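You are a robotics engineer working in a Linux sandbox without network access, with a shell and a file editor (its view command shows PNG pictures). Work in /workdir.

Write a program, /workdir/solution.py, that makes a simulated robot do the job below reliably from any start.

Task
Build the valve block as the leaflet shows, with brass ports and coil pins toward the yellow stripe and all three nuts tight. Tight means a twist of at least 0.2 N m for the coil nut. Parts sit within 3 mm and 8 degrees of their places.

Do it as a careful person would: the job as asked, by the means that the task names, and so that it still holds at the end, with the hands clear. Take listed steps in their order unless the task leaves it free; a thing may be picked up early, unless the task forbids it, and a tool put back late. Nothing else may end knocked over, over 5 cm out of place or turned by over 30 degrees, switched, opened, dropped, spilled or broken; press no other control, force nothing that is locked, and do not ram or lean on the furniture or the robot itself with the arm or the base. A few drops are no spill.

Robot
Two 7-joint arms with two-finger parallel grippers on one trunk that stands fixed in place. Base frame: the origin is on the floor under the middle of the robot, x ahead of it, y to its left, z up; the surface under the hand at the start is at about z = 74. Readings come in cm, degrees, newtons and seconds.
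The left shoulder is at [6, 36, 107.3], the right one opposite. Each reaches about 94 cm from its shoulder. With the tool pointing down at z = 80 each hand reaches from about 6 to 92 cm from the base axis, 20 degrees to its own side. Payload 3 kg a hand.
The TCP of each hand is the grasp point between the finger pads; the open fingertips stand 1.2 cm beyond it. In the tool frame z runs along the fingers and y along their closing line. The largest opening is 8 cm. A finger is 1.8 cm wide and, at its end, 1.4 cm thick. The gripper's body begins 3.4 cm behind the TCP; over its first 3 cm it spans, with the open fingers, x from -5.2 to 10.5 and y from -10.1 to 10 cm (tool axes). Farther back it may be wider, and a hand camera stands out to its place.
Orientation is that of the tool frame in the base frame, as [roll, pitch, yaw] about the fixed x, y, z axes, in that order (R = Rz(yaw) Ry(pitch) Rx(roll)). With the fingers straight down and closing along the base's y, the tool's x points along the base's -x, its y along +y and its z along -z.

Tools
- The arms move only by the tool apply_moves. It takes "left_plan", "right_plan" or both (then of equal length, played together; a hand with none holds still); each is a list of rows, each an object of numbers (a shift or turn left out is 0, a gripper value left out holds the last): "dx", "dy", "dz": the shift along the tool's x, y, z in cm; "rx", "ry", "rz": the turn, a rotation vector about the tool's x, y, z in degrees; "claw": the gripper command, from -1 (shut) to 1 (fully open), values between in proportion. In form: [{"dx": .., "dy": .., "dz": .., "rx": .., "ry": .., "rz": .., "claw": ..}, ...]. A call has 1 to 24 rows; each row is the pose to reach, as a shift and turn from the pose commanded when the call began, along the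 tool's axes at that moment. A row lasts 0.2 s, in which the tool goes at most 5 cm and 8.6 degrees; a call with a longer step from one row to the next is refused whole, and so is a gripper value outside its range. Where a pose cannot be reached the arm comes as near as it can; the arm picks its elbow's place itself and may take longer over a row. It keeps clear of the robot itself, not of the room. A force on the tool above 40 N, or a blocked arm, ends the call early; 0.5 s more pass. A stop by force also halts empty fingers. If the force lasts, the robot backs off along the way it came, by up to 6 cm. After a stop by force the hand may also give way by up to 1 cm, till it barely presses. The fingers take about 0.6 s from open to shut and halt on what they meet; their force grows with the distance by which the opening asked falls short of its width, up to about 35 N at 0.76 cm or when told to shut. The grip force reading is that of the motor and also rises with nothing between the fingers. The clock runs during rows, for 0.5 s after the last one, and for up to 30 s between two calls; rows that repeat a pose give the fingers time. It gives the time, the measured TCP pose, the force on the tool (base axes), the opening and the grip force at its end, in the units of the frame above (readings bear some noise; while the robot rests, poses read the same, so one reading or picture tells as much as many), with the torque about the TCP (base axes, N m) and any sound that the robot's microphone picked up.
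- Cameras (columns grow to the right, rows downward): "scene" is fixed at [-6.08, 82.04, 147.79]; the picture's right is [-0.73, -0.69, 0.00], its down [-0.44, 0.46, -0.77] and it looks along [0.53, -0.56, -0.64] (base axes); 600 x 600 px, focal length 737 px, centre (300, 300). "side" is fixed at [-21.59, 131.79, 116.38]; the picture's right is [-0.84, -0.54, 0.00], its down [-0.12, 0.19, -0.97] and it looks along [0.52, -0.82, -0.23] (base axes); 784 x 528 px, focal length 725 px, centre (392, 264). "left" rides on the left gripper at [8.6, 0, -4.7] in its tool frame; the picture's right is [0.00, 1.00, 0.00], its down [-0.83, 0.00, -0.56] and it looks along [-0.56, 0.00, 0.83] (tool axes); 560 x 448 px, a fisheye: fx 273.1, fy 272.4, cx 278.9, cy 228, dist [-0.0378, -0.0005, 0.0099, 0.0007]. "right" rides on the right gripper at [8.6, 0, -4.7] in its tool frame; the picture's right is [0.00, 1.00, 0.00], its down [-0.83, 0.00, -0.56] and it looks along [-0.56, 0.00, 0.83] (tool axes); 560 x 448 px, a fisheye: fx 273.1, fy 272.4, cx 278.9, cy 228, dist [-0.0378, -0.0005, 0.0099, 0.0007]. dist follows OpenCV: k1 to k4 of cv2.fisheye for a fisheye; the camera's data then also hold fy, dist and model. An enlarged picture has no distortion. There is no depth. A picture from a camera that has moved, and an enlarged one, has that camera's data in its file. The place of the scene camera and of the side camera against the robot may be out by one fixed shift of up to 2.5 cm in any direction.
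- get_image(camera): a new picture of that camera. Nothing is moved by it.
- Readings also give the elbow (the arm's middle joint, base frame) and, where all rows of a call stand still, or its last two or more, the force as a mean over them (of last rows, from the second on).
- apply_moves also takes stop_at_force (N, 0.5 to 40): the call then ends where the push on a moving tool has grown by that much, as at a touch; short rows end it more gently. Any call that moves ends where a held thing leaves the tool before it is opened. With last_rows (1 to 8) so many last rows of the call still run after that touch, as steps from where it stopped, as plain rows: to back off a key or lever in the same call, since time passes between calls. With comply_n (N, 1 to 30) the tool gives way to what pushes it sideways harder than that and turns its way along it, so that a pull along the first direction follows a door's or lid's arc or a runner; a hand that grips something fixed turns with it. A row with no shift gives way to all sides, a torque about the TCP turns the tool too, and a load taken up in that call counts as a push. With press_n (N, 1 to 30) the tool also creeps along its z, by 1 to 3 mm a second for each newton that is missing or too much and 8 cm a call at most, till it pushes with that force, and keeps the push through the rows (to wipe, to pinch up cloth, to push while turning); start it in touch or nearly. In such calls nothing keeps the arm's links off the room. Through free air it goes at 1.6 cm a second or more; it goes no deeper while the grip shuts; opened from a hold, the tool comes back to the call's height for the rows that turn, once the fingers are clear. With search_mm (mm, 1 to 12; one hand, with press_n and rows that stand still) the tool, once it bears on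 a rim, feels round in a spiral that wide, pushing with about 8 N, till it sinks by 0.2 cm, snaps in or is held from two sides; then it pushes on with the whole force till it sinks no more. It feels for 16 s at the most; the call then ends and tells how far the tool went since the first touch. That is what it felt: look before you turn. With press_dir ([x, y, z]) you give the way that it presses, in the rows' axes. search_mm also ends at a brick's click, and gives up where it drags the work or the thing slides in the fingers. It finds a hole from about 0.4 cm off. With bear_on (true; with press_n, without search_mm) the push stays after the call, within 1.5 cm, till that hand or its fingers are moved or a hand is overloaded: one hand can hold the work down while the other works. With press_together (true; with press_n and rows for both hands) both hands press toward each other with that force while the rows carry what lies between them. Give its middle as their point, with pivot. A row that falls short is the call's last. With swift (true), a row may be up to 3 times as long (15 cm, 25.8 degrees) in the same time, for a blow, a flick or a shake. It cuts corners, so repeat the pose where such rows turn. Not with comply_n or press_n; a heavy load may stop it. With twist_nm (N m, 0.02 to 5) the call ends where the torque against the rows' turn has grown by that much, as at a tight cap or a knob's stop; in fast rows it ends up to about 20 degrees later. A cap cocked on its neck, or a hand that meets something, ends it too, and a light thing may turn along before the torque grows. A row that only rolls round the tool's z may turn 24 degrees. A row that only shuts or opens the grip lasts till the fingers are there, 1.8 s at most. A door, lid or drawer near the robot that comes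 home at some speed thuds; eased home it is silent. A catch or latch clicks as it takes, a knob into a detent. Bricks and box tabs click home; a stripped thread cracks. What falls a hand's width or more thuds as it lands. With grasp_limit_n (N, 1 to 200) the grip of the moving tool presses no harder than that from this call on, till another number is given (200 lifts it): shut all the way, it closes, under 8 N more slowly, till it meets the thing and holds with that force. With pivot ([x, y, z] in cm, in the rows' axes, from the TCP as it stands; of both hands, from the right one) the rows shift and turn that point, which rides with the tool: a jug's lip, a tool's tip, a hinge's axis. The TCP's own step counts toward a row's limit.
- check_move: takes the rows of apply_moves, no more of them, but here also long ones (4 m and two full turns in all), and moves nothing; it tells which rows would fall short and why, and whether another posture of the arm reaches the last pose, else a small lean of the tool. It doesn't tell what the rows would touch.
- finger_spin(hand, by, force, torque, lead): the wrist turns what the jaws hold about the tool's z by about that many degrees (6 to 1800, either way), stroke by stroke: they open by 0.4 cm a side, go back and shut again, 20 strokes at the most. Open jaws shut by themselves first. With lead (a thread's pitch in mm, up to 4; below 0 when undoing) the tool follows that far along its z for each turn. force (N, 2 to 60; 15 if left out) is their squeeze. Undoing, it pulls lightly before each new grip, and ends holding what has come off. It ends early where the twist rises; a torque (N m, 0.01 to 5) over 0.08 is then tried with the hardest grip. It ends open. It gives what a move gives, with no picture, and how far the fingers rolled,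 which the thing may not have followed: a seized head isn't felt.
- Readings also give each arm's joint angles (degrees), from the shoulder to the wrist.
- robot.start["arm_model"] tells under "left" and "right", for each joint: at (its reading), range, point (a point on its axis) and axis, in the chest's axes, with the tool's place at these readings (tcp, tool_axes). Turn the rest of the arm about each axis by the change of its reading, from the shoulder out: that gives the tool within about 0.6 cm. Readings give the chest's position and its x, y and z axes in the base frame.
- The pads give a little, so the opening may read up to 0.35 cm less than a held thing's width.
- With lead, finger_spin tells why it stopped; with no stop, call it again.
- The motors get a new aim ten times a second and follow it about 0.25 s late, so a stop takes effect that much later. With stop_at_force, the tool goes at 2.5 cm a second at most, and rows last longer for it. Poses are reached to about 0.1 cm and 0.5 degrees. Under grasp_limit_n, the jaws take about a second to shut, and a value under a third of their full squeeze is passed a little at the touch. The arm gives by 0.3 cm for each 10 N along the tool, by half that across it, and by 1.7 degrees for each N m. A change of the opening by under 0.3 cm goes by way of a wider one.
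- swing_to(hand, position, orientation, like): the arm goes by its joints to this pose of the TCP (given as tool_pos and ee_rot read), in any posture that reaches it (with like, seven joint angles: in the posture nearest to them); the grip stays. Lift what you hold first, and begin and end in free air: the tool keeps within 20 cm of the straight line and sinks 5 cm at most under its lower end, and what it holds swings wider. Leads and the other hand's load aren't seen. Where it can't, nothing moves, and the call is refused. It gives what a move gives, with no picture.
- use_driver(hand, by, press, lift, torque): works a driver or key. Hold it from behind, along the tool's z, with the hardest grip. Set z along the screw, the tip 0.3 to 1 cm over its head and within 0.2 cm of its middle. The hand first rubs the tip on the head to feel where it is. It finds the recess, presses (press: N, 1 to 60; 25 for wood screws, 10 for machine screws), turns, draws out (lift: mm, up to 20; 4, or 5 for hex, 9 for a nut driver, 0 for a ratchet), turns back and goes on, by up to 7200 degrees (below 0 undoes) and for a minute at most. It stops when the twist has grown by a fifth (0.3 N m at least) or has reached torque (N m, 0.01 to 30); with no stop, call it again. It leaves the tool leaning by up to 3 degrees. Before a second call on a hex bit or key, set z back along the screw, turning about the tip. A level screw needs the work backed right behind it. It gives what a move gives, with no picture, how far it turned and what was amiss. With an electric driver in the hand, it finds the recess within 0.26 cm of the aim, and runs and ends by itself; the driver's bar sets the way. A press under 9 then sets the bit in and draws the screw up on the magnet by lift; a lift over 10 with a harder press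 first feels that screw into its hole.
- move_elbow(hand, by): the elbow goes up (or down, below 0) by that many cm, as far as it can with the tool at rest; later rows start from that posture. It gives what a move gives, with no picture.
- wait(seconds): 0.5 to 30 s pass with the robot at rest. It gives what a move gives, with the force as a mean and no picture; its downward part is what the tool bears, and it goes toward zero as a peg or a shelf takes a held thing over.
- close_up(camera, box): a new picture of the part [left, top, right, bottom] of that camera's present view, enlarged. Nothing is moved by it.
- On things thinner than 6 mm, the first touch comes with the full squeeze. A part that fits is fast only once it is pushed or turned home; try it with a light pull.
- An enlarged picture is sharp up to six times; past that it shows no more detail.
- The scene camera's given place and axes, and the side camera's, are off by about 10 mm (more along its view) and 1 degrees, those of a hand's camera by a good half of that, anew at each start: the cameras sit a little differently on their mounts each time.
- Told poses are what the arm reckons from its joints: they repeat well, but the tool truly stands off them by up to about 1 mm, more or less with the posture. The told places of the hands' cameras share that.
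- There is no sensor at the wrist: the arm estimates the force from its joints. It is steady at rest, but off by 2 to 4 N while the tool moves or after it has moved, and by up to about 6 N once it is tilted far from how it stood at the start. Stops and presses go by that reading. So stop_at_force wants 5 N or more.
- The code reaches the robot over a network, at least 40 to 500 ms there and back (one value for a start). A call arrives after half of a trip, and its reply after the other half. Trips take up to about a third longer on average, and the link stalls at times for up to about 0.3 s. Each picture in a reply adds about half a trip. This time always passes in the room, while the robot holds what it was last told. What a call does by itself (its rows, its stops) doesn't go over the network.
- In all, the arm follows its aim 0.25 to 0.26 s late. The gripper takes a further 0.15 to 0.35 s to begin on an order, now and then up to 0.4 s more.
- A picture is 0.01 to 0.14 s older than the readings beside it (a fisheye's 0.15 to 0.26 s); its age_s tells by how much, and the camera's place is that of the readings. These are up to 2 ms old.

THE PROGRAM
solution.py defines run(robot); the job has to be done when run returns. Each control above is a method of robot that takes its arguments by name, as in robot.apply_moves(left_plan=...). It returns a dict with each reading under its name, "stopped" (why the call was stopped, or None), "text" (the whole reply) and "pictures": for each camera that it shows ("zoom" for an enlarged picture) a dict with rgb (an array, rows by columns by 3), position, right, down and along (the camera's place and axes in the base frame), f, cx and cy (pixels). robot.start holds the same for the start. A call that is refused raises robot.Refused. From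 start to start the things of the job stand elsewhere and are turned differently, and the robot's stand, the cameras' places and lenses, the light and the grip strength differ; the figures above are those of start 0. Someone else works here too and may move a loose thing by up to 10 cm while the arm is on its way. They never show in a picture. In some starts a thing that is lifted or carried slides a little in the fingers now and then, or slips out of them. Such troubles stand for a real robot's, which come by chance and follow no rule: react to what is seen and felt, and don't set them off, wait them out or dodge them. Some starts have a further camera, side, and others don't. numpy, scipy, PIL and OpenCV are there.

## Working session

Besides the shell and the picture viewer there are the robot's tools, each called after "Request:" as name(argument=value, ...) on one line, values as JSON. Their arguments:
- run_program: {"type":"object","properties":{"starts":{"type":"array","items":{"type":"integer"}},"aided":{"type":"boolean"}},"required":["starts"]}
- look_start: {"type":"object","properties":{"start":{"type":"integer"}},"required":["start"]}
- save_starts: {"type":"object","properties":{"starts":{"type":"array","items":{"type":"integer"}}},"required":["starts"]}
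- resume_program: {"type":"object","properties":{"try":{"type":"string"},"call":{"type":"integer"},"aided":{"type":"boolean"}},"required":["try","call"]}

Start 0 reads:
clock: 0.0
left_tool_pos: [61.23, 25.85, 108.88]
left_ee_rot: [-180.0, 0.0, 180.0]
left_ft_force: [0.0, 0.0, 0.0]
left_wrist_torque: [0.0, 0.0, 0.0]
left_width: 8.01
left_finger_force: 0.1
left_joint angles: [7.9, 1.6, 2.5, 113.9, -0.1, 64.5, 10.5]
left_elbow: [15.0, 34.42, 138.7]
right_tool_pos: [54.65, -17.54, 103.85]
right_ee_rot: [180.0, 0.0, -179.9]
right_ft_force: [0.0, 0.0, 0.0]
right_wrist_torque: [0.0, 0.0, 0.0]
right_width: 8.01
right_finger_force: 0.0
right_joint angles: [16.2, -2.6, 4.5, 126.7, 0.2, 55.9, 20.5]
right_elbow: [12.31, -33.49, 139.21]
chest position: [-0.0, 0.01, 107.29]
chest axes: [[1.0, 0.0004, 0.0], [-0.0004, 1.0, 0.0], [0.0, 0.0, 1.0]]
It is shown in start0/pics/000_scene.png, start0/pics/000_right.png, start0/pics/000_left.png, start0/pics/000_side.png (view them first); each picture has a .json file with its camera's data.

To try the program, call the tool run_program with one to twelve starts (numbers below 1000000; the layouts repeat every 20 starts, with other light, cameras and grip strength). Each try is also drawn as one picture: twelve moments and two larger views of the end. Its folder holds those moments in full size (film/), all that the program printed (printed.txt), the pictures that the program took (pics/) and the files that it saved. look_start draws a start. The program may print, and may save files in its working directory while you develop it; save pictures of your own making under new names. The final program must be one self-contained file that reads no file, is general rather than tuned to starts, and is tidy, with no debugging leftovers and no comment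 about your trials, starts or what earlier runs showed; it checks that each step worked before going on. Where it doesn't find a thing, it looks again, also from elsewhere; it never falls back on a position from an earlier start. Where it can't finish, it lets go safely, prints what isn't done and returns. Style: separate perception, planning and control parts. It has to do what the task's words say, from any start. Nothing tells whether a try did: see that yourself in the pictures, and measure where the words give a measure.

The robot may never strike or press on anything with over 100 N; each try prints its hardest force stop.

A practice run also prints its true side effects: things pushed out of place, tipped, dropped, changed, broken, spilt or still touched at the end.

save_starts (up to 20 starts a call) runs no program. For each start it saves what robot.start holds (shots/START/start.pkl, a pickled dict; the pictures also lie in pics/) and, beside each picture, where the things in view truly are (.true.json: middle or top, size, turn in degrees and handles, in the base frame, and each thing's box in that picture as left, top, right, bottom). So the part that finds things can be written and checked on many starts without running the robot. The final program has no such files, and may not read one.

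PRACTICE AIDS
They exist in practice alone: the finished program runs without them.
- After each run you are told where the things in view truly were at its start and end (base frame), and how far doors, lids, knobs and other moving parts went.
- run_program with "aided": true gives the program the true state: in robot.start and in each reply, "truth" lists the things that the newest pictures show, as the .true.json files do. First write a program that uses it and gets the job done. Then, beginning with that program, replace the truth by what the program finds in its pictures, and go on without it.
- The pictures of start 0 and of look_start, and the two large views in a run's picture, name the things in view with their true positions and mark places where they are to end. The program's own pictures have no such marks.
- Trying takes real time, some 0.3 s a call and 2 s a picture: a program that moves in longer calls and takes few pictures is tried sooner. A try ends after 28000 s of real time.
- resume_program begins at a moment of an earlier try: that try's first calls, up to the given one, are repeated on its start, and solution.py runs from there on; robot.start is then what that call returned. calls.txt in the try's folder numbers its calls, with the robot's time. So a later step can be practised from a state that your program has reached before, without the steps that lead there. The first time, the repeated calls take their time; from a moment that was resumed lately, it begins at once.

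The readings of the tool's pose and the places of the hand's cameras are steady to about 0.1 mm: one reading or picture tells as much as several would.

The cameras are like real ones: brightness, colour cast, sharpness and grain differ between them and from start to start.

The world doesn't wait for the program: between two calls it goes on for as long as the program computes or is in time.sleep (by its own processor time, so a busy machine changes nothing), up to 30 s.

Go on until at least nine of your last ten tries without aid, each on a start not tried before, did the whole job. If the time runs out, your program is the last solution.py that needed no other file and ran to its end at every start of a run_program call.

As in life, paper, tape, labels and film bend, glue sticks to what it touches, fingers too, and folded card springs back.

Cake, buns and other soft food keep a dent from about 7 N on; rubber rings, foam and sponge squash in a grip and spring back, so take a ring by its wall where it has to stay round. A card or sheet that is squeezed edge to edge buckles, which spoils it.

```bash
cd /workdir; ls -laR . | head -60; for f in start0/pics/*.json; do echo $f; cat $f; echo; done; nproc; free -g; python3 -V
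```

```text
.:
total 16
drwxr-xr-x  4 agent agent 4096 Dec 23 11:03 .
drwxr-xr-x 22 root  root  4096 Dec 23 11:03 ..
drwxr-xr-x  2 agent agent 4096 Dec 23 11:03 pics
drwxr-xr-x  3 agent agent 4096 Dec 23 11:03 start0

./pics:
total 8
drwxr-xr-x 2 agent agent 4096 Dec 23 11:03 .
drwxr-xr-x 4 agent agent 4096 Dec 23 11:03 ..

./start0:
total 12
drwxr-xr-x 3 agent agent 4096 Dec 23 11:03 .
drwxr-xr-x 4 agent agent 4096 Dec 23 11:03 ..
drwxr-xr-x 2 agent agent 4096 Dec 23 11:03 pics

./start0/pics:
total 1768
drwxr-xr-x 2 agent agent   4096 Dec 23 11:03 .
drwxr-xr-x 3 agent agent   4096 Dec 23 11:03 ..
-rw-r--r-- 1 agent agent    271 Jan  1  1970 000_left.json
-rw-r--r-- 1 agent agent 388587 Jan  1  1970 000_left.png
-rw-r--r-- 1 agent agent    272 Jan  1  1970 000_right.json
-rw-r--r-- 1 agent agent 299137 Jan  1  1970 000_right.png
-rw-r--r-- 1 agent agent    197 Jan  1  1970 000_scene.json
-rw-r--r-- 1 agent agent 559964 Jan  1  1970 000_scene.png
-rw-r--r-- 1 agent agent    198 Jan  1  1970 000_side.json
-rw-r--r-- 1 agent agent 529914 Jan  1  1970 000_side.png
start0/pics/000_left.json
{"position": [52.67, 25.82, 113.65], "right": [-0.0012, 1.0, -0.0004], "down": [0.8272, 0.0011, 0.5618], "along": [0.5618, 0.0003, -0.8273], "f": 273.1, "cx": 278.9, "cy": 228.0, "fy": 272.4, "dist": [-0.0378, -0.0005, 0.0099, 0.0007], "model": "fisheye", "age_s": 0.196}
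start0/pics/000_right.json
{"position": [46.08, -17.56, 108.56], "right": [-0.0017, 1.0, -0.0003], "down": [0.8275, 0.0017, 0.5615], "along": [0.5615, 0.0008, -0.8275], "f": 273.1, "cx": 278.9, "cy": 228.0, "fy": 272.4, "dist": [-0.0378, -0.0005, 0.0099, 0.0007], "model": "fisheye", "age_s": 0.222}
start0/pics/000_scene.json
{"position": [-6.08, 82.04, 147.79], "right": [-0.7273, -0.6863, 0.0], "down": [-0.4369, 0.4631, -0.7711], "along": [0.5292, -0.5609, -0.6367], "f": 736.8, "cx": 300.0, "cy": 300.0, "age_s": 0.115}
start0/pics/000_side.json
{"position": [-21.59, 131.79, 116.38], "right": [-0.8437, -0.5368, 0.0], "down": [-0.1221, 0.1918, -0.9738], "along": [0.5228, -0.8216, -0.2274], "f": 725.3, "cx": 392.0, "cy": 264.0, "age_s": 0.07}
2
               total        used        free      shared  buff/cache   available
Mem:               3           0           3           0           0           3
Swap:              0           0           0
Python 3.13.15
```

View /workdir/start0/pics/000_scene.png

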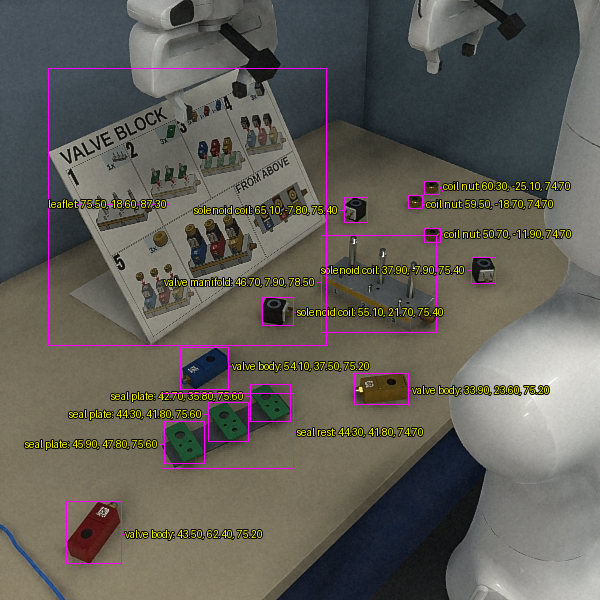

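View /workdir/start0/pics/000_right.png

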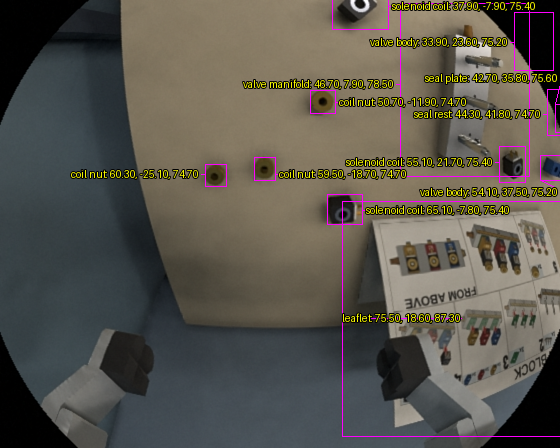

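View /workdir/start0/pics/000_left.png

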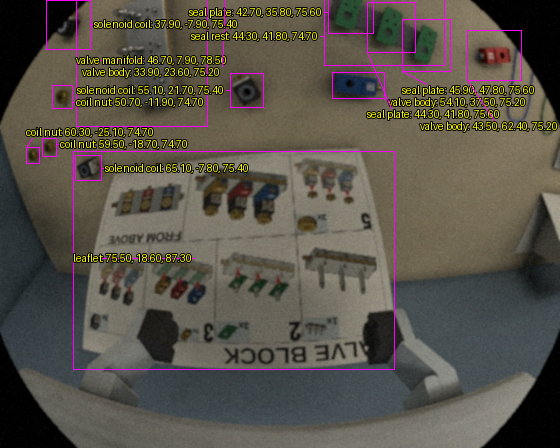

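View /workdir/start0/pics/000_side.png

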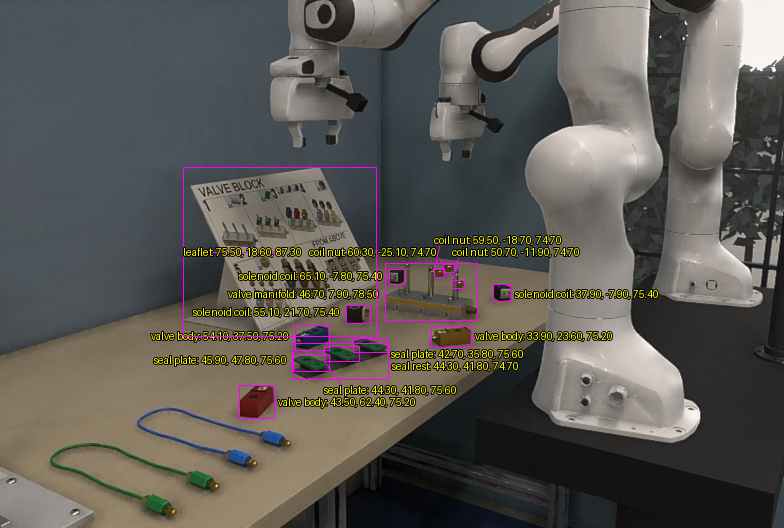

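Request:
save_starts(starts=[0,1,2,3,4,5,6,7,8,9,10,11,12,13,14,15,16,17,18,19])

```text
shots/0: start.pkl, pics/000_scene.true.json, pics/000_right.true.json, pics/000_left.true.json, pics/000_side.true.json
shots/1: start.pkl, pics/000_scene.true.json, pics/000_right.true.json, pics/000_left.true.json, pics/000_side.true.json
shots/2: start.pkl, pics/000_scene.true.json, pics/000_right.true.json, pics/000_left.true.json, pics/000_side.true.json
shots/3: start.pkl, pics/000_scene.true.json, pics/000_right.true.json, pics/000_left.true.json, pics/000_side.true.json
shots/4: start.pkl, pics/000_scene.true.json, pics/000_right.true.json, pics/000_left.true.json, pics/000_side.true.json
shots/5: start.pkl, pics/000_scene.true.json, pics/000_right.true.json, pics/000_left.true.json, pics/000_side.true.json
shots/6: start.pkl, pics/000_scene.true.json, pics/000_right.true.json, pics/000_left.true.json, pics/000_side.true.json
shots/7: start.pkl, pics/000_scene.true.json, pics/000_right.true.json, pics/000_left.true.json, pics/000_side.true.json
shots/8: start.pkl, pics/000_scene.true.json, pics/000_right.true.json, pics/000_left.true.json, pics/000_side.true.json
shots/9: start.pkl, pics/000_scene.true.json, pics/000_right.true.json, pics/000_left.true.json, pics/000_side.true.json
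shots/10: start.pkl, pics/000_scene.true.json, pics/000_right.true.json, pics/000_left.true.json, pics/000_side.true.json
shots/11: start.pkl, pics/000_scene.true.json, pics/000_right.true.json, pics/000_left.true.json, pics/000_side.true.json
shots/12: start.pkl, pics/000_scene.true.json, pics/000_right.true.json, pics/000_left.true.json, pics/000_side.true.json
shots/13: start.pkl, pics/000_scene.true.json, pics/000_right.true.json, pics/000_left.true.json, pics/000_side.true.json
shots/14: start.pkl, pics/000_scene.true.json, pics/000_right.true.json, pics/000_left.true.json, pics/000_side.true.json
shots/15: start.pkl, pics/000_scene.true.json, pics/000_right.true.json, pics/000_left.true.json, pics/000_side.true.json
shots/16: start.pkl, pics/000_scene.true.json, pics/000_right.true.json, pics/000_left.true.json, pics/000_side.true.json
shots/17: start.pkl, pics/000_scene.true.json, pics/000_right.true.json, pics/000_left.true.json, pics/000_side.true.json
shots/18: start.pkl, pics/000_scene.true.json, pics/000_right.true.json, pics/000_left.true.json, pics/000_side.true.json
shots/19: start.pkl, pics/000_scene.true.json, pics/000_right.true.json, pics/000_left.true.json, pics/000_side.true.json
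```

```bash
cd /workdir; ls shots/0 shots/0/pics; cat shots/0/pics/000_scene.true.json; python3 -c "
import pickle
d=pickle.load(open('shots/0/start.pkl','rb'))
for k,v in d.items():
    if k=='pictures':
        for c,p in v.items(): print(c,{a:(b.shape if a=='rgb' else b) for a,b in p.items()})
    else: print(k,':',v)
"; python3 -c "import cv2,scipy,numpy,PIL;print(cv2.__version__,scipy.__version__,numpy.__version__,PIL.__version__)"; pip list 2>/dev/null; which gcc g++ cc
```

```text
shots/0:
pics
start.pkl

shots/0/pics:
000_left.json
000_left.png
000_left.true.json
000_right.json
000_right.png
000_right.true.json
000_scene.json
000_scene.png
000_scene.true.json
000_side.json
000_side.png
000_side.true.json
{"time_s": 0.0, "things": [{"name": "valve manifold", "centre": [46.7, 7.9, 78.5], "size": [19.8, 6.4, 9.0], "yaw": -176.0, "tilt": 0, "foot_top_z": [74.0, 83.0], "box": [321, 235, 436, 332]}, {"name": "seal plate", "centre": [45.9, 47.8, 75.6], "size": [2.8, 6.0, 0.4], "yaw": -105.0, "tilt": 0, "foot_top_z": [75.4, 75.8], "box": [164, 421, 204, 463]}, {"name": "valve body", "centre": [54.1, 37.5, 75.2], "size": [2.8, 6.8, 2.4], "yaw": 178.0, "tilt": 0, "foot_top_z": [74.0, 76.4], "box": [180, 347, 228, 389]}, {"name": "solenoid coil", "centre": [55.1, 21.7, 75.4], "size": [2.8, 4.4, 2.8], "yaw": -62.0, "tilt": 0, "foot_top_z": [74.0, 76.8], "box": [262, 297, 293, 325]}, {"name": "seal plate", "centre": [44.3, 41.8, 75.6], "size": [2.8, 6.0, 0.4], "yaw": -105.0, "tilt": 0, "foot_top_z": [75.4, 75.8], "box": [208, 402, 248, 441]}, {"name": "valve body", "centre": [43.5, 62.4, 75.2], "size": [2.8, 6.8, 2.4], "yaw": 20.0, "tilt": 0, "foot_top_z": [74.0, 76.4], "box": [66, 501, 121, 563]}, {"name": "solenoid coil", "centre": [65.1, -7.8, 75.4], "size": [2.8, 4.4, 2.8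], "yaw": -173.0, "tilt": 0, "foot_top_z": [74.0, 76.8], "box": [344, 197, 367, 222]}, {"name": "seal plate", "centre": [42.7, 35.8, 75.6], "size": [2.8, 6.0, 0.4], "yaw": -105.0, "tilt": 0, "foot_top_z": [75.4, 75.8], "box": [250, 384, 290, 421]}, {"name": "valve body", "centre": [33.9, 23.6, 75.2], "size": [2.8, 6.8, 2.4], "yaw": 142.0, "tilt": 0, "foot_top_z": [74.0, 76.4], "box": [354, 373, 408, 404]}, {"name": "solenoid coil", "centre": [37.9, -7.9, 75.4], "size": [2.8, 4.4, 2.8], "yaw": -131.0, "tilt": 0, "foot_top_z": [74.0, 76.8], "box": [471, 257, 495, 283]}, {"name": "coil nut", "centre": [50.7, -11.9, 74.7], "size": [2.6, 2.6, 1.5], "yaw": -179.0, "tilt": 0, "foot_top_z": [74.0, 75.5], "box": [424, 228, 440, 242]}, {"name": "coil nut", "centre": [60.3, -25.1, 74.7], "size": [2.6, 2.6, 1.5], "yaw": -169.0, "tilt": 0, "foot_top_z": [74.0, 75.5], "box": [424, 181, 439, 194]}, {"name": "coil nut", "centre": [59.5, -18.7, 74.7], "size": [2.6, 2.6, 1.5], "yaw": -62.0, "tilt": 0, "foot_top_z": [74.0, 75.5], "box": [408, 195, 422, 208]}, {"name": "leaflet", "centre": [75.5, 18.6, 87.3], "size": [42.0, 19.3, 26.5], "yaw": -86.0, "tilt": 0, "foot_top_z": [74.0, 100.5], "box": [48, 68, 326, 345]}, {"name": "seal rest", "centre": [44.3, 41.8, 74.7], "size": [17.0, 4.0, 1.4], "yaw": -105.0, "tilt": 0, "foot_top_z": [74.0, 75.4], "box": [161, 393, 293, 468]}]}stopped : None
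text : clock: 0.0
left_tool_pos: [61.23, 25.85, 108.88]
left_ee_rot: [-180.0, 0.0, 180.0]
left_ft_force: [0.0, 0.0, 0.0]
left_wrist_torque: [0.0, 0.0, 0.0]
left_width: 8.01
left_finger_force: 0.1
left_joint angles: [7.9, 1.6, 2.5, 113.9, -0.1, 64.5, 10.5]
left_elbow: [15.0, 34.42, 138.7]
right_tool_pos: [54.65, -17.54, 103.85]
right_ee_rot: [180.0, 0.0, -179.9]
right_ft_force: [0.0, 0.0, 0.0]
right_wrist_torque: [0.0, 0.0, 0.0]
right_width: 8.01
right_finger_force: 0.0
right_joint angles: [16.2, -2.6, 4.5, 126.7, 0.2, 55.9, 20.5]
right_elbow: [12.31, -33.49, 139.21]
chest position: [-0.0, 0.01, 107.29]
chest axes: [[1.0, 0.0004, 0.0], [-0.0004, 1.0, 0.0], [0.0, 0.0, 1.0]]
clock : 0.0
left_tool_pos : [61.23, 25.85, 108.88]
left_ee_rot : [-180.0, 0.0, 180.0]
left_ft_force : [0.0, 0.0, 0.0]
left_wrist_torque : [0.0, 0.0, 0.0]
left_width : 8.01
left_finger_force : 0.1
left_joint angles : [7.9, 1.6, 2.5, 113.9, -0.1, 64.5, 10.5]
left_elbow : [15.0, 34.42, 138.7]
right_tool_pos : [54.65, -17.54, 103.85]
right_ee_rot : [180.0, 0.0, -179.9]
right_ft_force : [0.0, 0.0, 0.0]
right_wrist_torque : [0.0, 0.0, 0.0]
right_width : 8.01
right_finger_force : 0.0
right_joint angles : [16.2, -2.6, 4.5, 126.7, 0.2, 55.9, 20.5]
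right_elbow : [12.31, -33.49, 139.21]
chest position : [-0.0, 0.01, 107.29]
chest axes : [[1.0, 0.0004, 0.0], [-0.0004, 1.0, 0.0], [0.0, 0.0, 1.0]]
scene {'position': array([ -6.08,  82.04, 147.79]), 'right': array([-0.7273, -0.6863,  0.    ]), 'down': array([-0.4369,  0.4631, -0.7711]), 'along': array([ 0.5292, -0.5609, -0.6367]), 'f': 736.8, 'cx': 300.0, 'cy': 300.0, 'age_s': 0.115, 'rgb': (600, 600, 3)}
right {'position': array([ 46.08, -17.56, 108.56]), 'right': array([-1.7e-03,  1.0e+00, -3.0e-04]), 'down': array([0.8275, 0.0017, 0.5615]), 'along': array([ 5.615e-01,  8.000e-04, -8.275e-01]), 'f': 273.1, 'cx': 278.9, 'cy': 228.0, 'fy': 272.4, 'dist': array([-0.0378, -0.0005,  0.0099,  0.0007]), 'model': 'fisheye', 'age_s': 0.222, 'rgb': (448, 560, 3)}
left {'position': array([ 52.67,  25.82, 113.65]), 'right': array([-1.2e-03,  1.0e+00, -4.0e-04]), 'down': array([0.8272, 0.0011, 0.5618]), 'along': array([ 5.618e-01,  3.000e-04, -8.273e-01]), 'f': 273.1, 'cx': 278.9, 'cy': 228.0, 'fy': 272.4, 'dist': array([-0.0378, -0.0005,  0.0099,  0.0007]), 'model': 'fisheye', 'age_s': 0.196, 'rgb': (448, 560, 3)}
side {'position': array([-21.59, 131.79, 116.38]), 'right': array([-0.8437, -0.5368,  0.    ]), 'down': array([-0.1221,  0.1918, -0.9738]), 'along': array([ 0.5228, -0.8216, -0.2274]), 'f': 725.3, 'cx': 392.0, 'cy': 264.0, 'age_s': 0.07, 'rgb': (528, 784, 3)}
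arm_model : {'left': {'at': [7.9, 1.61, 2.55, 113.86, -0.07, 64.47, 10.49], 'range': [[-164.0, 164.0], [-99.0, 99.0], [-164.0, 164.0], [6.0, 174.0], [-164.0, 164.0], [-33.0, 179.0], [-209.0, 119.0]], 'point': [[6.0, 36.0, 0.0], [6.0, 36.0, 0.0], [6.88, 35.88, 31.59], [14.99, 34.38, 31.36], [52.57, 27.44, 22.29], [52.57, 27.44, 22.29], [61.23, 25.84, 11.59]], 'axis': [[0.0, 0.0, -1.0], [0.1374, 0.9905, 0.0], [-0.0279, 0.0039, -0.9996], [0.1813, 0.9834, -0.0013], [-0.8877, 0.1642, 0.4301], [0.1818, 0.9833, -0.0001], [-0.0008, 0.0003, 1.0]], 'slides': [False, False, False, False, False, False, False], 'tcp': [61.24, 25.84, 1.59], 'tool_axes': [[-1.0, -0.0002, -0.0008], [-0.0002, 1.0, -0.0003], [0.0008, -0.0003, -1.0]]}, 'right': {'at': [16.19, -2.65, 4.51, 126.74, 0.24, 55.88, 20.53], 'range': [[-164.0, 164.0], [-99.0, 99.0], [-164.0, 164.0], [6.0, 174.0], [-164.0, 164.0], [-33.0, 179.0], [-209.0, 119.0]], 'point': [[6.0, -36.0, 0.0], [6.0, -36.0, 0.0], [4.6, -36.41, 31.57], [12.31, -33.49, 31.95], [46.4, -20.67, 17.25], [46.4, -20.67, 17.25], [54.64, -17.58, 6.55]], 'axis': [[0.0, 0.0, 1.0], [-0.2789, 0.9603, 0.0], [-0.0444, -0.0129, 0.9989], [-0.3535, 0.9354, -0.0036], [0.7753, 0.2908, -0.5607], [-0.3513, 0.9363, -0.0001], [0.0003, 0.0, -1.0]], 'slides': [False, False, False, False, False, False, False], 'tcp': [54.64, -17.58, -3.45], 'tool_axes': [[-1.0, -0.0007, -0.0003], [-0.0007, 1.0, 0.0], [0.0003, 0.0, -1.0]]}}
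4.12.0 1.16.1 2.3.5 12.3.0which: no gcc in (/usr/local/sbin:/usr/local/bin:/usr/sbin:/usr/bin:/sbin:/bin)
which: no g++ in (/usr/local/sbin:/usr/local/bin:/usr/sbin:/usr/bin:/sbin:/bin)
which: no cc in (/usr/local/sbin:/usr/local/bin:/usr/sbin:/usr/bin:/sbin:/bin)
```

```bash
cd /workdir; mkdir -p dev view; cat > dev/summ.py <<'E'
import json,glob,pickle,sys
for s in range(20):
    d=pickle.load(open(f'shots/{s}/start.pkl','rb'))
    T={}
    for f in glob.glob(f'shots/{s}/pics/*.true.json'):
        for t in json.load(open(f))['things']:
            T[(t['name'],tuple(t['centre']))]=t
    print('== start',s,list(d['pictures']),d['left_tool_pos'],d['right_tool_pos'],d['chest position'],d['pictures']['scene']['position'],d['pictures']['scene']['f'], d['pictures']['left']['f'])
    by={}
    for (n,c),t in T.items(): by.setdefault(n,[]).append(t)
    for n in sorted(by): print('  ',n,by[n][0]['size'],by[n][0]['foot_top_z'],[(t['centre'][:2],t['yaw'],t['tilt']) if t['tilt'] else (t['centre'][:2],t['yaw']) for t in by[n]])
E
python3 dev/summ.py; python3 -c "
from PIL import Image
for k in range(0,20,6):
    W=Image.new('RGB',(1800,1200))
    for i in range(6):
        if k+i<20: W.paste(Image.open(f'shots/{k+i}/pics/000_scene.png'),(i%3*600,i//3*600))
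    W.save(f'view/sc{k}.png')
"
```

```text
== start 0 ['scene', 'right', 'left', 'side'] [61.23, 25.85, 108.88] [54.65, -17.54, 103.85] [-0.0, 0.01, 107.29] [ -6.08  82.04 147.79] 736.8 273.1
   coil nut [2.6, 2.6, 1.5] [74.0, 75.5] [([50.7, -11.9], -179.0), ([60.3, -25.1], -169.0), ([59.5, -18.7], -62.0)]
   leaflet [42.0, 19.3, 26.5] [74.0, 100.5] [([75.5, 18.6], -86.0)]
   seal plate [2.8, 6.0, 0.4] [75.4, 75.8] [([45.9, 47.8], -105.0), ([44.3, 41.8], -105.0), ([42.7, 35.8], -105.0)]
   seal rest [17.0, 4.0, 1.4] [74.0, 75.4] [([44.3, 41.8], -105.0)]
   solenoid coil [2.8, 4.4, 2.8] [74.0, 76.8] [([55.1, 21.7], -62.0), ([65.1, -7.8], -173.0), ([37.9, -7.9], -131.0)]
   valve body [2.8, 6.8, 2.4] [74.0, 76.4] [([54.1, 37.5], 178.0), ([43.5, 62.4], 20.0), ([33.9, 23.6], 142.0)]
   valve manifold [19.8, 6.4, 9.0] [74.0, 83.0] [([46.7, 7.9], -176.0)]
== start 1 ['scene', 'right', 'left', 'side'] [48.24, 24.59, 107.37] [46.27, -23.17, 108.81] [0.0, -0.02, 107.3] [  2.75  81.83 154.26] 653.0 273.1
   coil nut [2.6, 2.6, 1.5] [74.0, 75.5] [([59.7, 12.0], 73.0), ([44.0, 6.4], -151.0), ([38.7, 5.1], 12.0)]
   leaflet [42.0, 19.3, 26.5] [74.0, 100.5] [([78.7, 22.4], -90.0)]
   seal plate [2.8, 6.0, 0.4] [75.4, 75.8] [([48.3, 45.2], -111.0), ([46.0, 39.4], -111.0), ([43.8, 33.6], -111.0)]
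   seal rest [17.0, 4.0, 1.4] [74.0, 75.4] [([46.0, 39.4], -111.0)]
   solenoid coil [2.8, 4.4, 2.8] [74.0, 76.8] [([38.2, -15.1], 124.0), ([28.3, -5.5], 178.0), ([63.9, -26.1], -126.0)]
   valve body [2.8, 6.8, 2.4] [74.0, 76.4] [([55.5, 37.2], -174.0), ([51.8, 55.2], 27.0), ([58.7, 19.6], 82.0)]
   valve manifold [19.8, 6.4, 9.0] [74.0, 83.0] [([42.2, 18.6], -39.0)]
== start 2 ['scene', 'right', 'left', 'side'] [58.52, 34.41, 106.41] [62.91, -23.58, 100.87] [-0.0, -0.01, 107.29] [ 14.48  97.96 182.91] 824.2 273.1
   coil nut [2.6, 2.6, 1.5] [74.0, 75.5] [([51.6, 1.9], 68.0), ([39.7, -5.3], -178.0), ([43.7, 0.1], 137.0)]
   leaflet [42.0, 19.3, 26.5] [74.0, 100.5] [([86.7, 26.9], -91.0)]
   seal plate [2.8, 6.0, 0.4] [75.4, 75.8] [([51.0, 47.7], -112.0), ([48.7, 41.9], -112.0), ([46.3, 36.2], -112.0)]
   seal rest [17.0, 4.0, 1.4] [74.0, 75.4] [([48.7, 41.9], -112.0)]
   solenoid coil [2.8, 4.4, 2.8] [74.0, 76.8] [([83.4, -1.6], 177.0), ([74.3, -1.5], 82.0), ([47.1, -25.0], -43.0)]
   valve body [2.8, 6.8, 2.4] [74.0, 76.4] [([47.6, 58.4], 103.0), ([39.2, 39.6], 174.0), ([62.8, 36.4], 106.0)]
   valve manifold [19.8, 6.4, 9.0] [74.0, 83.0] [([60.4, 23.8], 12.0)]
== start 3 ['scene', 'right', 'left', 'side'] [46.78, 27.2, 104.09] [62.14, -24.05, 100.33] [-0.0, 0.0, 107.31] [  9.01  89.75 148.16] 624.0 273.1
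   coil nut [2.6, 2.6, 1.5] [74.0, 75.5] [([56.3, -19.0], -116.0), ([72.8, -25.7], 19.0), ([46.4, -11.8], -127.0)]
   leaflet [42.0, 19.3, 26.5] [74.0, 100.5] [([83.8, 23.3], -91.0)]
   seal plate [2.8, 6.0, 0.4] [75.4, 75.8] [([46.8, 43.3], -84.0), ([47.5, 37.2], -84.0), ([48.2, 31.0], -84.0)]
   seal rest [17.0, 4.0, 1.4] [74.0, 75.4] [([47.5, 37.2], -84.0)]
   solenoid coil [2.8, 4.4, 2.8] [74.0, 76.8] [([40.3, -25.2], 75.0), ([64.4, 8.6], 144.0), ([54.7, 13.3], 13.0)]
   valve body [2.8, 6.8, 2.4] [74.0, 76.4] [([63.4, 47.6], 132.0), ([41.8, 59.0], 15.0), ([42.6, 12.5], 68.0)]
   valve manifold [19.8, 6.4, 9.0] [74.0, 83.0] [([58.0, 22.2], -171.0)]
== start 4 ['scene', 'right', 'left', 'side'] [62.76, 17.43, 107.82] [44.39, -25.84, 102.75] [-0.01, -0.01, 107.31] [ 16.58  73.28 148.28] 637.8 273.1
   coil nut [2.6, 2.6, 1.5] [74.0, 75.5] [([29.8, -16.7], -67.0), ([34.0, -24.9], 27.0), ([35.2, 9.3], 85.0)]
   leaflet [42.0, 19.3, 26.5] [74.0, 100.5] [([80.2, 11.3], -98.0)]
   seal plate [2.8, 6.0, 0.4] [75.4, 75.8] [([38.9, 43.1], -90.0), ([38.8, 36.9], -90.0), ([38.8, 30.7], -90.0)]
   solenoid coil [2.8, 4.4, 2.8] [74.0, 76.8] [([46.6, -16.1], -170.0), ([40.9, -20.5], -171.0), ([41.3, -10.8], -3.0)]
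   valve body [2.8, 6.8, 2.4] [74.0, 76.4] [([32.1, 20.9], 26.0), ([49.2, 35.5], 92.0), ([58.0, 50.3], -13.0)]
   valve manifold [19.8, 6.4, 9.0] [74.0, 83.0] [([47.8, 7.8], 70.0)]
== start 5 ['scene', 'right', 'left', 'side'] [60.69, 25.99, 107.65] [61.26, -28.37, 100.26] [0.01, -0.0, 107.29] [ 11.02  61.06 146.65] 714.9 273.1
   coil nut [2.6, 2.6, 1.5] [74.0, 75.5] [([65.1, -26.9], 89.0), ([70.6, 7.0], 122.0), ([39.4, 5.0], 137.0)]
   leaflet [42.0, 19.3, 26.5] [74.0, 100.5] [([88.6, 18.0], -86.0)]
   seal plate [2.8, 6.0, 0.4] [75.4, 75.8] [([53.5, 44.6], -99.0), ([52.6, 38.5], -99.0), ([51.6, 32.4], -99.0)]
   seal rest [17.0, 4.0, 1.4] [74.0, 75.4] [([52.6, 38.5], -99.0)]
   solenoid coil [2.8, 4.4, 2.8] [74.0, 76.8] [([71.3, 1.1], 86.0), ([52.1, -9.7], -71.0), ([48.3, -23.1], -5.0)]
   valve body [2.8, 6.8, 2.4] [74.0, 76.4] [([69.2, 14.1], -51.0), ([43.2, 27.3], -46.0), ([64.1, 30.4], 98.0)]
   valve manifold [19.8, 6.4, 9.0] [74.0, 83.0] [([54.5, 8.5], -46.0)]
== start 6 ['scene', 'right', 'left', 'side'] [51.34, 32.01, 106.03] [62.31, -22.52, 106.52] [-0.01, 0.01, 107.29] [ 85.94  51.69 157.38] 695.4 273.1
   coil nut [2.6, 2.6, 1.5] [74.0, 75.5] [([42.3, -4.0], -73.0), ([44.6, 14.4], 164.0), ([40.6, 8.3], -163.0)]
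   leaflet [42.0, 19.3, 26.5] [74.0, 100.5] [([81.7, 11.6], -81.0)]
   seal plate [2.8, 6.0, 0.4] [75.4, 75.8] [([48.4, 44.2], -112.0), ([46.1, 38.5], -112.0), ([43.8, 32.7], -112.0)]
   seal rest [17.0, 4.0, 1.4] [74.0, 75.4] [([46.1, 38.5], -112.0)]
   solenoid coil [2.8, 4.4, 2.8] [74.0, 76.8] [([60.1, 17.6], 96.0), ([44.8, -18.4], -111.0), ([55.8, -5.0], -113.0)]
   valve body [2.8, 6.8, 2.4] [74.0, 76.4] [([52.5, 24.8], 125.0), ([62.4, 31.1], 58.0), ([38.1, 23.3], 120.0)]
   valve manifold [19.8, 6.4, 9.0] [74.0, 83.0] [([53.0, 9.4], -90.0)]
== start 7 ['scene', 'right', 'left', 'side'] [66.68, 20.95, 105.6] [48.69, -28.38, 105.04] [0.01, -0.0, 107.28] [ 11.62  61.01 148.42] 762.5 273.1
   coil nut [2.6, 2.6, 1.5] [74.0, 75.5] [([56.9, 12.7], -94.0), ([35.5, -21.1], -80.0), ([79.3, -9.9], 129.0)]
   leaflet [42.0, 19.3, 26.5] [74.0, 100.5] [([84.5, 20.6], -84.0)]
   seal plate [2.8, 6.0, 0.4] [75.4, 75.8] [([44.6, 45.1], -101.0), ([43.4, 39.0], -101.0), ([42.3, 32.9], -101.0)]
   seal rest [17.0, 4.0, 1.4] [74.0, 75.4] [([43.4, 39.0], -101.0)]
   solenoid coil [2.8, 4.4, 2.8] [74.0, 76.8] [([59.2, 0.2], 97.0), ([48.9, -13.7], 123.0), ([39.6, -13.5], 94.0)]
   valve body [2.8, 6.8, 2.4] [74.0, 76.4] [([49.3, 21.2], -87.0), ([67.3, 8.8], 10.0), ([53.8, 32.0], -43.0)]
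   valve manifold [19.8, 6.4, 9.0] [74.0, 83.0] [([41.2, 9.8], -16.0)]
== start 8 ['scene', 'right', 'left', 'side'] [68.14, 14.91, 102.28] [48.4, -21.85, 105.37] [0.0, 0.01, 107.3] [ 33.31  81.7  132.85] 618.6 273.1
   coil nut [2.6, 2.6, 1.5] [74.0, 75.5] [([56.5, 21.0], 57.0), ([39.0, 9.8], 35.0), ([51.5, -14.3], -114.0)]
   leaflet [42.0, 19.3, 26.5] [74.0, 100.5] [([90.4, 16.2], -97.0)]
   seal plate [2.8, 6.0, 0.4] [75.4, 75.8] [([46.6, 46.0], -122.0), ([43.4, 40.8], -122.0), ([40.1, 35.5], -122.0)]
   solenoid coil [2.8, 4.4, 2.8] [74.0, 76.8] [([57.7, -10.7], -26.0), ([63.8, -24.9], -80.0), ([68.0, -1.9], 155.0)]
   valve body [2.8, 6.8, 2.4] [74.0, 76.4] [([65.7, 39.9], 101.0), ([59.9, 32.4], 81.0), ([59.6, 48.1], 98.0)]
   valve manifold [19.8, 6.4, 9.0] [74.0, 83.0] [([59.4, 8.6], 161.0)]
== start 9 ['scene', 'right', 'left', 'side'] [59.3, -2.16, 101.29] [48.2, -43.36, 101.19] [-0.01, -0.01, 107.31] [ 39.    47.17 157.05] 563.3 273.1
   coil nut [2.6, 2.6, 1.5] [74.0, 75.5] [([37.3, -21.4], 131.0), ([57.9, -25.7], 107.0), ([41.7, -35.8], 104.0)]
   leaflet [42.0, 19.3, 26.5] [74.0, 100.5] [([78.8, -7.7], -84.0)]
   seal plate [2.8, 6.0, 0.4] [75.4, 75.8] [([31.5, 28.1], -95.0), ([30.9, 21.9], -95.0), ([30.4, 15.8], -95.0)]
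   solenoid coil [2.8, 4.4, 2.8] [74.0, 76.8] [([34.8, -10.5], 21.0), ([38.2, -30.5], -67.0), ([61.9, -35.7], 47.0)]
   valve body [2.8, 6.8, 2.4] [74.0, 76.4] [([58.7, 15.4], 22.0), ([49.0, 9.6], -27.0), ([45.9, 23.8], 81.0)]
   valve manifold [19.8, 6.4, 9.0] [74.0, 83.0] [([49.0, -6.6], -99.0)]
== start 10 ['scene', 'right', 'left', 'side'] [65.49, 13.28, 102.33] [48.2, -33.07, 105.31] [-0.02, 0.02, 107.29] [ 19.48  70.02 143.99] 679.7 273.1
   coil nut [2.6, 2.6, 1.5] [74.0, 75.5] [([38.6, -17.6], 95.0), ([56.8, 12.9], 90.0), ([34.9, -24.1], 129.0)]
   leaflet [42.0, 19.3, 26.5] [74.0, 100.5] [([77.8, 13.0], -83.0)]
   seal plate [2.8, 6.0, 0.4] [75.4, 75.8] [([42.3, 36.4], -102.0), ([41.0, 30.3], -102.0), ([39.7, 24.3], -102.0)]
   seal rest [17.0, 4.0, 1.4] [74.0, 75.4] [([41.0, 30.3], -102.0)]
   solenoid coil [2.8, 4.4, 2.8] [74.0, 76.8] [([50.4, 22.9], 116.0), ([64.8, -24.2], 84.0), ([37.7, -41.4], 111.0)]
   valve body [2.8, 6.8, 2.4] [74.0, 76.4] [([45.5, 15.1], 80.0), ([51.8, 33.7], -66.0), ([31.8, 16.6], 58.0)]
   valve manifold [19.8, 6.4, 9.0] [74.0, 83.0] [([39.8, -4.6], -134.0)]
== start 11 ['scene', 'right', 'left', 'side'] [61.87, 26.08, 102.5] [65.57, -21.72, 100.04] [-0.01, 0.02, 107.3] [  3.47  78.51 143.59] 761.3 273.1
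   coil nut [2.6, 2.6, 1.5] [74.0, 75.5] [([38.7, 5.4], -58.0), ([39.7, -18.9], 165.0), ([63.3, -17.5], -73.0)]
   leaflet [42.0, 19.3, 26.5] [74.0, 100.5] [([78.2, 23.1], -80.0)]
   seal plate [2.8, 6.0, 0.4] [75.4, 75.8] [([44.8, 41.9], -91.0), ([44.7, 35.7], -91.0), ([44.6, 29.5], -91.0)]
   seal rest [17.0, 4.0, 1.4] [74.0, 75.4] [([44.7, 35.7], -91.0)]
   solenoid coil [2.8, 4.4, 2.8] [74.0, 76.8] [([30.2, 8.1], 136.0), ([57.2, 8.3], -50.0), ([38.1, -6.0], -122.0)]
   valve body [2.8, 6.8, 2.4] [74.0, 76.4] [([51.9, 32.3], -16.0), ([45.6, 51.1], 93.0), ([59.9, 38.0], -22.0)]
   valve manifold [19.8, 6.4, 9.0] [74.0, 83.0] [([47.8, 1.1], -96.0)]
== start 12 ['scene', 'right', 'left', 'side'] [62.39, 3.52, 101.84] [34.01, -34.63, 107.7] [0.01, -0.0, 107.3] [ 11.63  67.43 133.01] 645.4 273.1
   coil nut [2.6, 2.6, 1.5] [74.0, 75.5] [([36.8, -7.6], 57.0), ([47.1, -15.9], -110.0), ([34.3, -37.3], -120.0)]
   leaflet [42.0, 19.3, 26.5] [74.0, 100.5] [([83.0, 5.9], -81.0)]
   seal plate [2.8, 6.0, 0.4] [75.4, 75.8] [([47.0, 37.1], -56.0), ([50.4, 31.9], -56.0), ([53.9, 26.8], -56.0)]
   seal rest [17.0, 4.0, 1.4] [74.0, 75.4] [([50.4, 31.9], -56.0)]
   solenoid coil [2.8, 4.4, 2.8] [74.0, 76.8] [([44.6, -29.9], 82.0), ([63.1, -16.6], 170.0), ([56.7, -11.1], 171.0)]
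   valve body [2.8, 6.8, 2.4] [74.0, 76.4] [([40.3, 19.2], 90.0), ([51.1, 15.6], 165.0), ([33.5, 35.2], 121.0)]
   valve manifold [19.8, 6.4, 9.0] [74.0, 83.0] [([53.7, 0.3], 26.0)]
== start 13 ['scene', 'right', 'left', 'side'] [61.74, 22.96, 99.47] [59.9, -25.33, 106.25] [0.0, 0.01, 107.3] [ 89.78  72.46 147.83] 672.3 273.1
   coil nut [2.6, 2.6, 1.5] [74.0, 75.5] [([68.5, 33.0], -145.0), ([78.8, -15.2], 18.0), ([71.3, -1.8], 171.0)]
   leaflet [42.0, 19.3, 26.5] [74.0, 100.5] [([99.3, 14.5], -81.0)]
   seal plate [2.8, 6.0, 0.4] [75.4, 75.8] [([53.5, 47.8], -85.0), ([54.1, 41.6], -85.0), ([54.6, 35.4], -85.0)]
   seal rest [17.0, 4.0, 1.4] [74.0, 75.4] [([54.1, 41.6], -85.0)]
   solenoid coil [2.8, 4.4, 2.8] [74.0, 76.8] [([77.8, 2.5], -111.0), ([56.2, -21.6], -16.0), ([50.1, 6.5], -2.0)]
   valve body [2.8, 6.8, 2.4] [74.0, 76.4] [([69.2, 24.5], -59.0), ([77.8, 35.8], -108.0), ([79.3, 13.0], 85.0)]
   valve manifold [19.8, 6.4, 9.0] [74.0, 83.0] [([62.0, 8.5], 93.0)]
== start 14 ['scene', 'right', 'left', 'side'] [62.47, 19.85, 107.82] [49.54, -24.09, 102.1] [0.01, 0.02, 107.29] [ 19.01  73.73 148.43] 597.5 273.1
   coil nut [2.6, 2.6, 1.5] [74.0, 75.5] [([42.4, 5.8], 35.0), ([47.0, -28.2], 45.0), ([45.9, -19.1], 22.0)]
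   leaflet [42.0, 19.3, 26.5] [74.0, 100.5] [([88.7, 4.7], -90.0)]
   seal plate [2.8, 6.0, 0.4] [75.4, 75.8] [([43.7, 44.4], -108.0), ([41.7, 38.5], -108.0), ([39.8, 32.6], -108.0)]
   seal rest [17.0, 4.0, 1.4] [74.0, 75.4] [([41.7, 38.5], -108.0)]
   solenoid coil [2.8, 4.4, 2.8] [74.0, 76.8] [([63.2, -31.4], -24.0), ([72.9, 2.6], 21.0), ([58.8, 3.5], 23.0)]
   valve body [2.8, 6.8, 2.4] [74.0, 76.4] [([56.2, 55.5], 79.0), ([62.2, 39.8], -20.0), ([40.1, 22.2], -155.0)]
   valve manifold [19.8, 6.4, 9.0] [74.0, 83.0] [([55.3, 20.2], 166.0)]
== start 15 ['scene', 'right', 'left', 'side'] [56.63, 21.95, 106.35] [56.59, -31.15, 101.85] [-0.0, 0.01, 107.29] [  0.66  75.6  148.94] 570.9 273.1
   coil nut [2.6, 2.6, 1.5] [74.0, 75.5] [([37.0, -13.3], 53.0), ([35.2, 13.4], -170.0), ([60.6, -3.3], 89.0)]
   leaflet [42.0, 19.3, 26.5] [74.0, 100.5] [([76.3, 14.1], -85.0)]
   seal plate [2.8, 6.0, 0.4] [75.4, 75.8] [([37.7, 43.7], -100.0), ([36.6, 37.6], -100.0), ([35.5, 31.5], -100.0)]
   seal rest [17.0, 4.0, 1.4] [74.0, 75.4] [([36.6, 37.6], -100.0)]
   solenoid coil [2.8, 4.4, 2.8] [74.0, 76.8] [([61.6, -24.3], -171.0), ([36.6, -5.4], 73.0), ([57.7, -14.6], -48.0)]
   valve body [2.8, 6.8, 2.4] [74.0, 76.4] [([31.2, 56.9], -28.0), ([52.2, 52.7], 60.0), ([54.6, 42.2], 88.0)]
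   valve manifold [19.8, 6.4, 9.0] [74.0, 83.0] [([50.1, 12.7], 147.0)]
== start 16 ['scene', 'right', 'left', 'side'] [60.08, 27.79, 108.83] [54.74, -27.53, 103.84] [0.01, 0.02, 107.29] [ 27.15  84.61 146.26] 618.0 273.1
   coil nut [2.6, 2.6, 1.5] [74.0, 75.5] [([69.5, -11.8], -34.0), ([70.8, -2.6], -64.0), ([70.7, -23.8], -135.0)]
   leaflet [42.0, 19.3, 26.5] [74.0, 100.5] [([90.4, 18.0], -93.0)]
   seal plate [2.8, 6.0, 0.4] [75.4, 75.8] [([48.0, 35.9], -109.0), ([46.0, 30.0], -109.0), ([43.9, 24.2], -109.0)]
   seal rest [17.0, 4.0, 1.4] [74.0, 75.4] [([46.0, 30.0], -109.0)]
   solenoid coil [2.8, 4.4, 2.8] [74.0, 76.8] [([44.5, -8.5], -29.0), ([60.4, 7.1], -141.0), ([57.6, -6.9], -155.0)]
   valve body [2.8, 6.8, 2.4] [74.0, 76.4] [([39.3, 49.1], -169.0), ([71.3, 31.4], -19.0), ([64.2, 54.7], 135.0)]
   valve manifold [19.8, 6.4, 9.0] [74.0, 83.0] [([45.6, 9.4], -57.0)]
== start 17 ['scene', 'right', 'left', 'side'] [61.82, 29.13, 104.63] [55.51, -16.97, 105.46] [0.01, 0.01, 107.3] [ 10.27  73.6  140.3 ] 529.5 273.1
   coil nut [2.6, 2.6, 1.5] [74.0, 75.5] [([50.6, 24.7], -86.0), ([43.5, 14.4], 140.0), ([58.2, -5.4], 81.0)]
   leaflet [42.0, 19.3, 26.5] [74.0, 100.5] [([89.8, 15.8], -84.0)]
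   seal plate [2.8, 6.0, 0.4] [75.4, 75.8] [([49.0, 49.0], -86.0), ([49.4, 42.8], -86.0), ([49.9, 36.6], -86.0)]
   seal rest [17.0, 4.0, 1.4] [74.0, 75.4] [([49.4, 42.8], -86.0)]
   solenoid coil [2.8, 4.4, 2.8] [74.0, 76.8] [([46.7, -6.9], -19.0), ([49.8, -15.3], 5.0), ([50.4, 14.9], 162.0)]
   valve body [2.8, 6.8, 2.4] [74.0, 76.4] [([82.1, 45.5], -158.0), ([67.6, 24.3], 13.0), ([71.1, 7.3], -33.0)]
   valve manifold [19.8, 6.4, 9.0] [74.0, 83.0] [([59.2, 16.1], -91.0)]
== start 18 ['scene', 'right', 'left', 'side'] [47.92, 7.68, 101.5] [54.8, -36.77, 100.55] [0.01, 0.01, 107.29] [  2.5   90.38 167.81] 824.2 273.1
   coil nut [2.6, 2.6, 1.5] [74.0, 75.5] [([36.6, -18.6], 164.0), ([30.0, 0.3], -164.0), ([32.0, -12.3], -47.0)]
   leaflet [42.0, 19.3, 26.5] [74.0, 100.5] [([76.1, 14.7], -95.0)]
   seal plate [2.8, 6.0, 0.4] [75.4, 75.8] [([34.6, 41.2], -68.0), ([36.9, 35.4], -68.0), ([39.3, 29.7], -68.0)]
   seal rest [17.0, 4.0, 1.4] [74.0, 75.4] [([36.9, 35.4], -68.0)]
   solenoid coil [2.8, 4.4, 2.8] [74.0, 76.8] [([47.4, -5.6], 119.0), ([49.3, -22.3], -64.0), ([59.6, -23.9], 178.0)]
   valve body [2.8, 6.8, 2.4] [74.0, 76.4] [([29.5, 16.0], -25.0), ([49.5, 28.2], 141.0), ([54.6, 42.8], 172.0)]
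   valve manifold [19.8, 6.4, 9.0] [74.0, 83.0] [([51.2, 4.3], 16.0)]
== start 19 ['scene', 'right', 'left', 'side'] [61.72, 32.64, 99.57] [59.16, -32.22, 99.49] [-0.02, -0.0, 107.32] [ 27.06  71.26 154.29] 678.4 273.1
   coil nut [2.6, 2.6, 1.5] [74.0, 75.5] [([35.9, -5.3], 179.0), ([63.3, -26.0], -150.0), ([47.9, -11.3], 32.0)]
   leaflet [42.0, 19.3, 26.5] [74.0, 100.5] [([83.2, 19.9], -91.0)]
   seal plate [2.8, 6.0, 0.4] [75.4, 75.8] [([44.6, 53.3], -83.0), ([45.4, 47.1], -83.0), ([46.1, 41.0], -83.0)]
   seal rest [17.0, 4.0, 1.4] [74.0, 75.4] [([45.4, 47.1], -83.0)]
   solenoid coil [2.8, 4.4, 2.8] [74.0, 76.8] [([46.8, -18.3], 28.0), ([49.0, 2.0], -28.0), ([59.5, -14.4], -105.0)]
   valve body [2.8, 6.8, 2.4] [74.0, 76.4] [([57.6, 38.6], -154.0), ([60.2, 49.3], -79.0), ([63.5, 2.0], -43.0)]
   valve manifold [19.8, 6.4, 9.0] [74.0, 83.0] [([50.0, 20.7], 31.0)]
```

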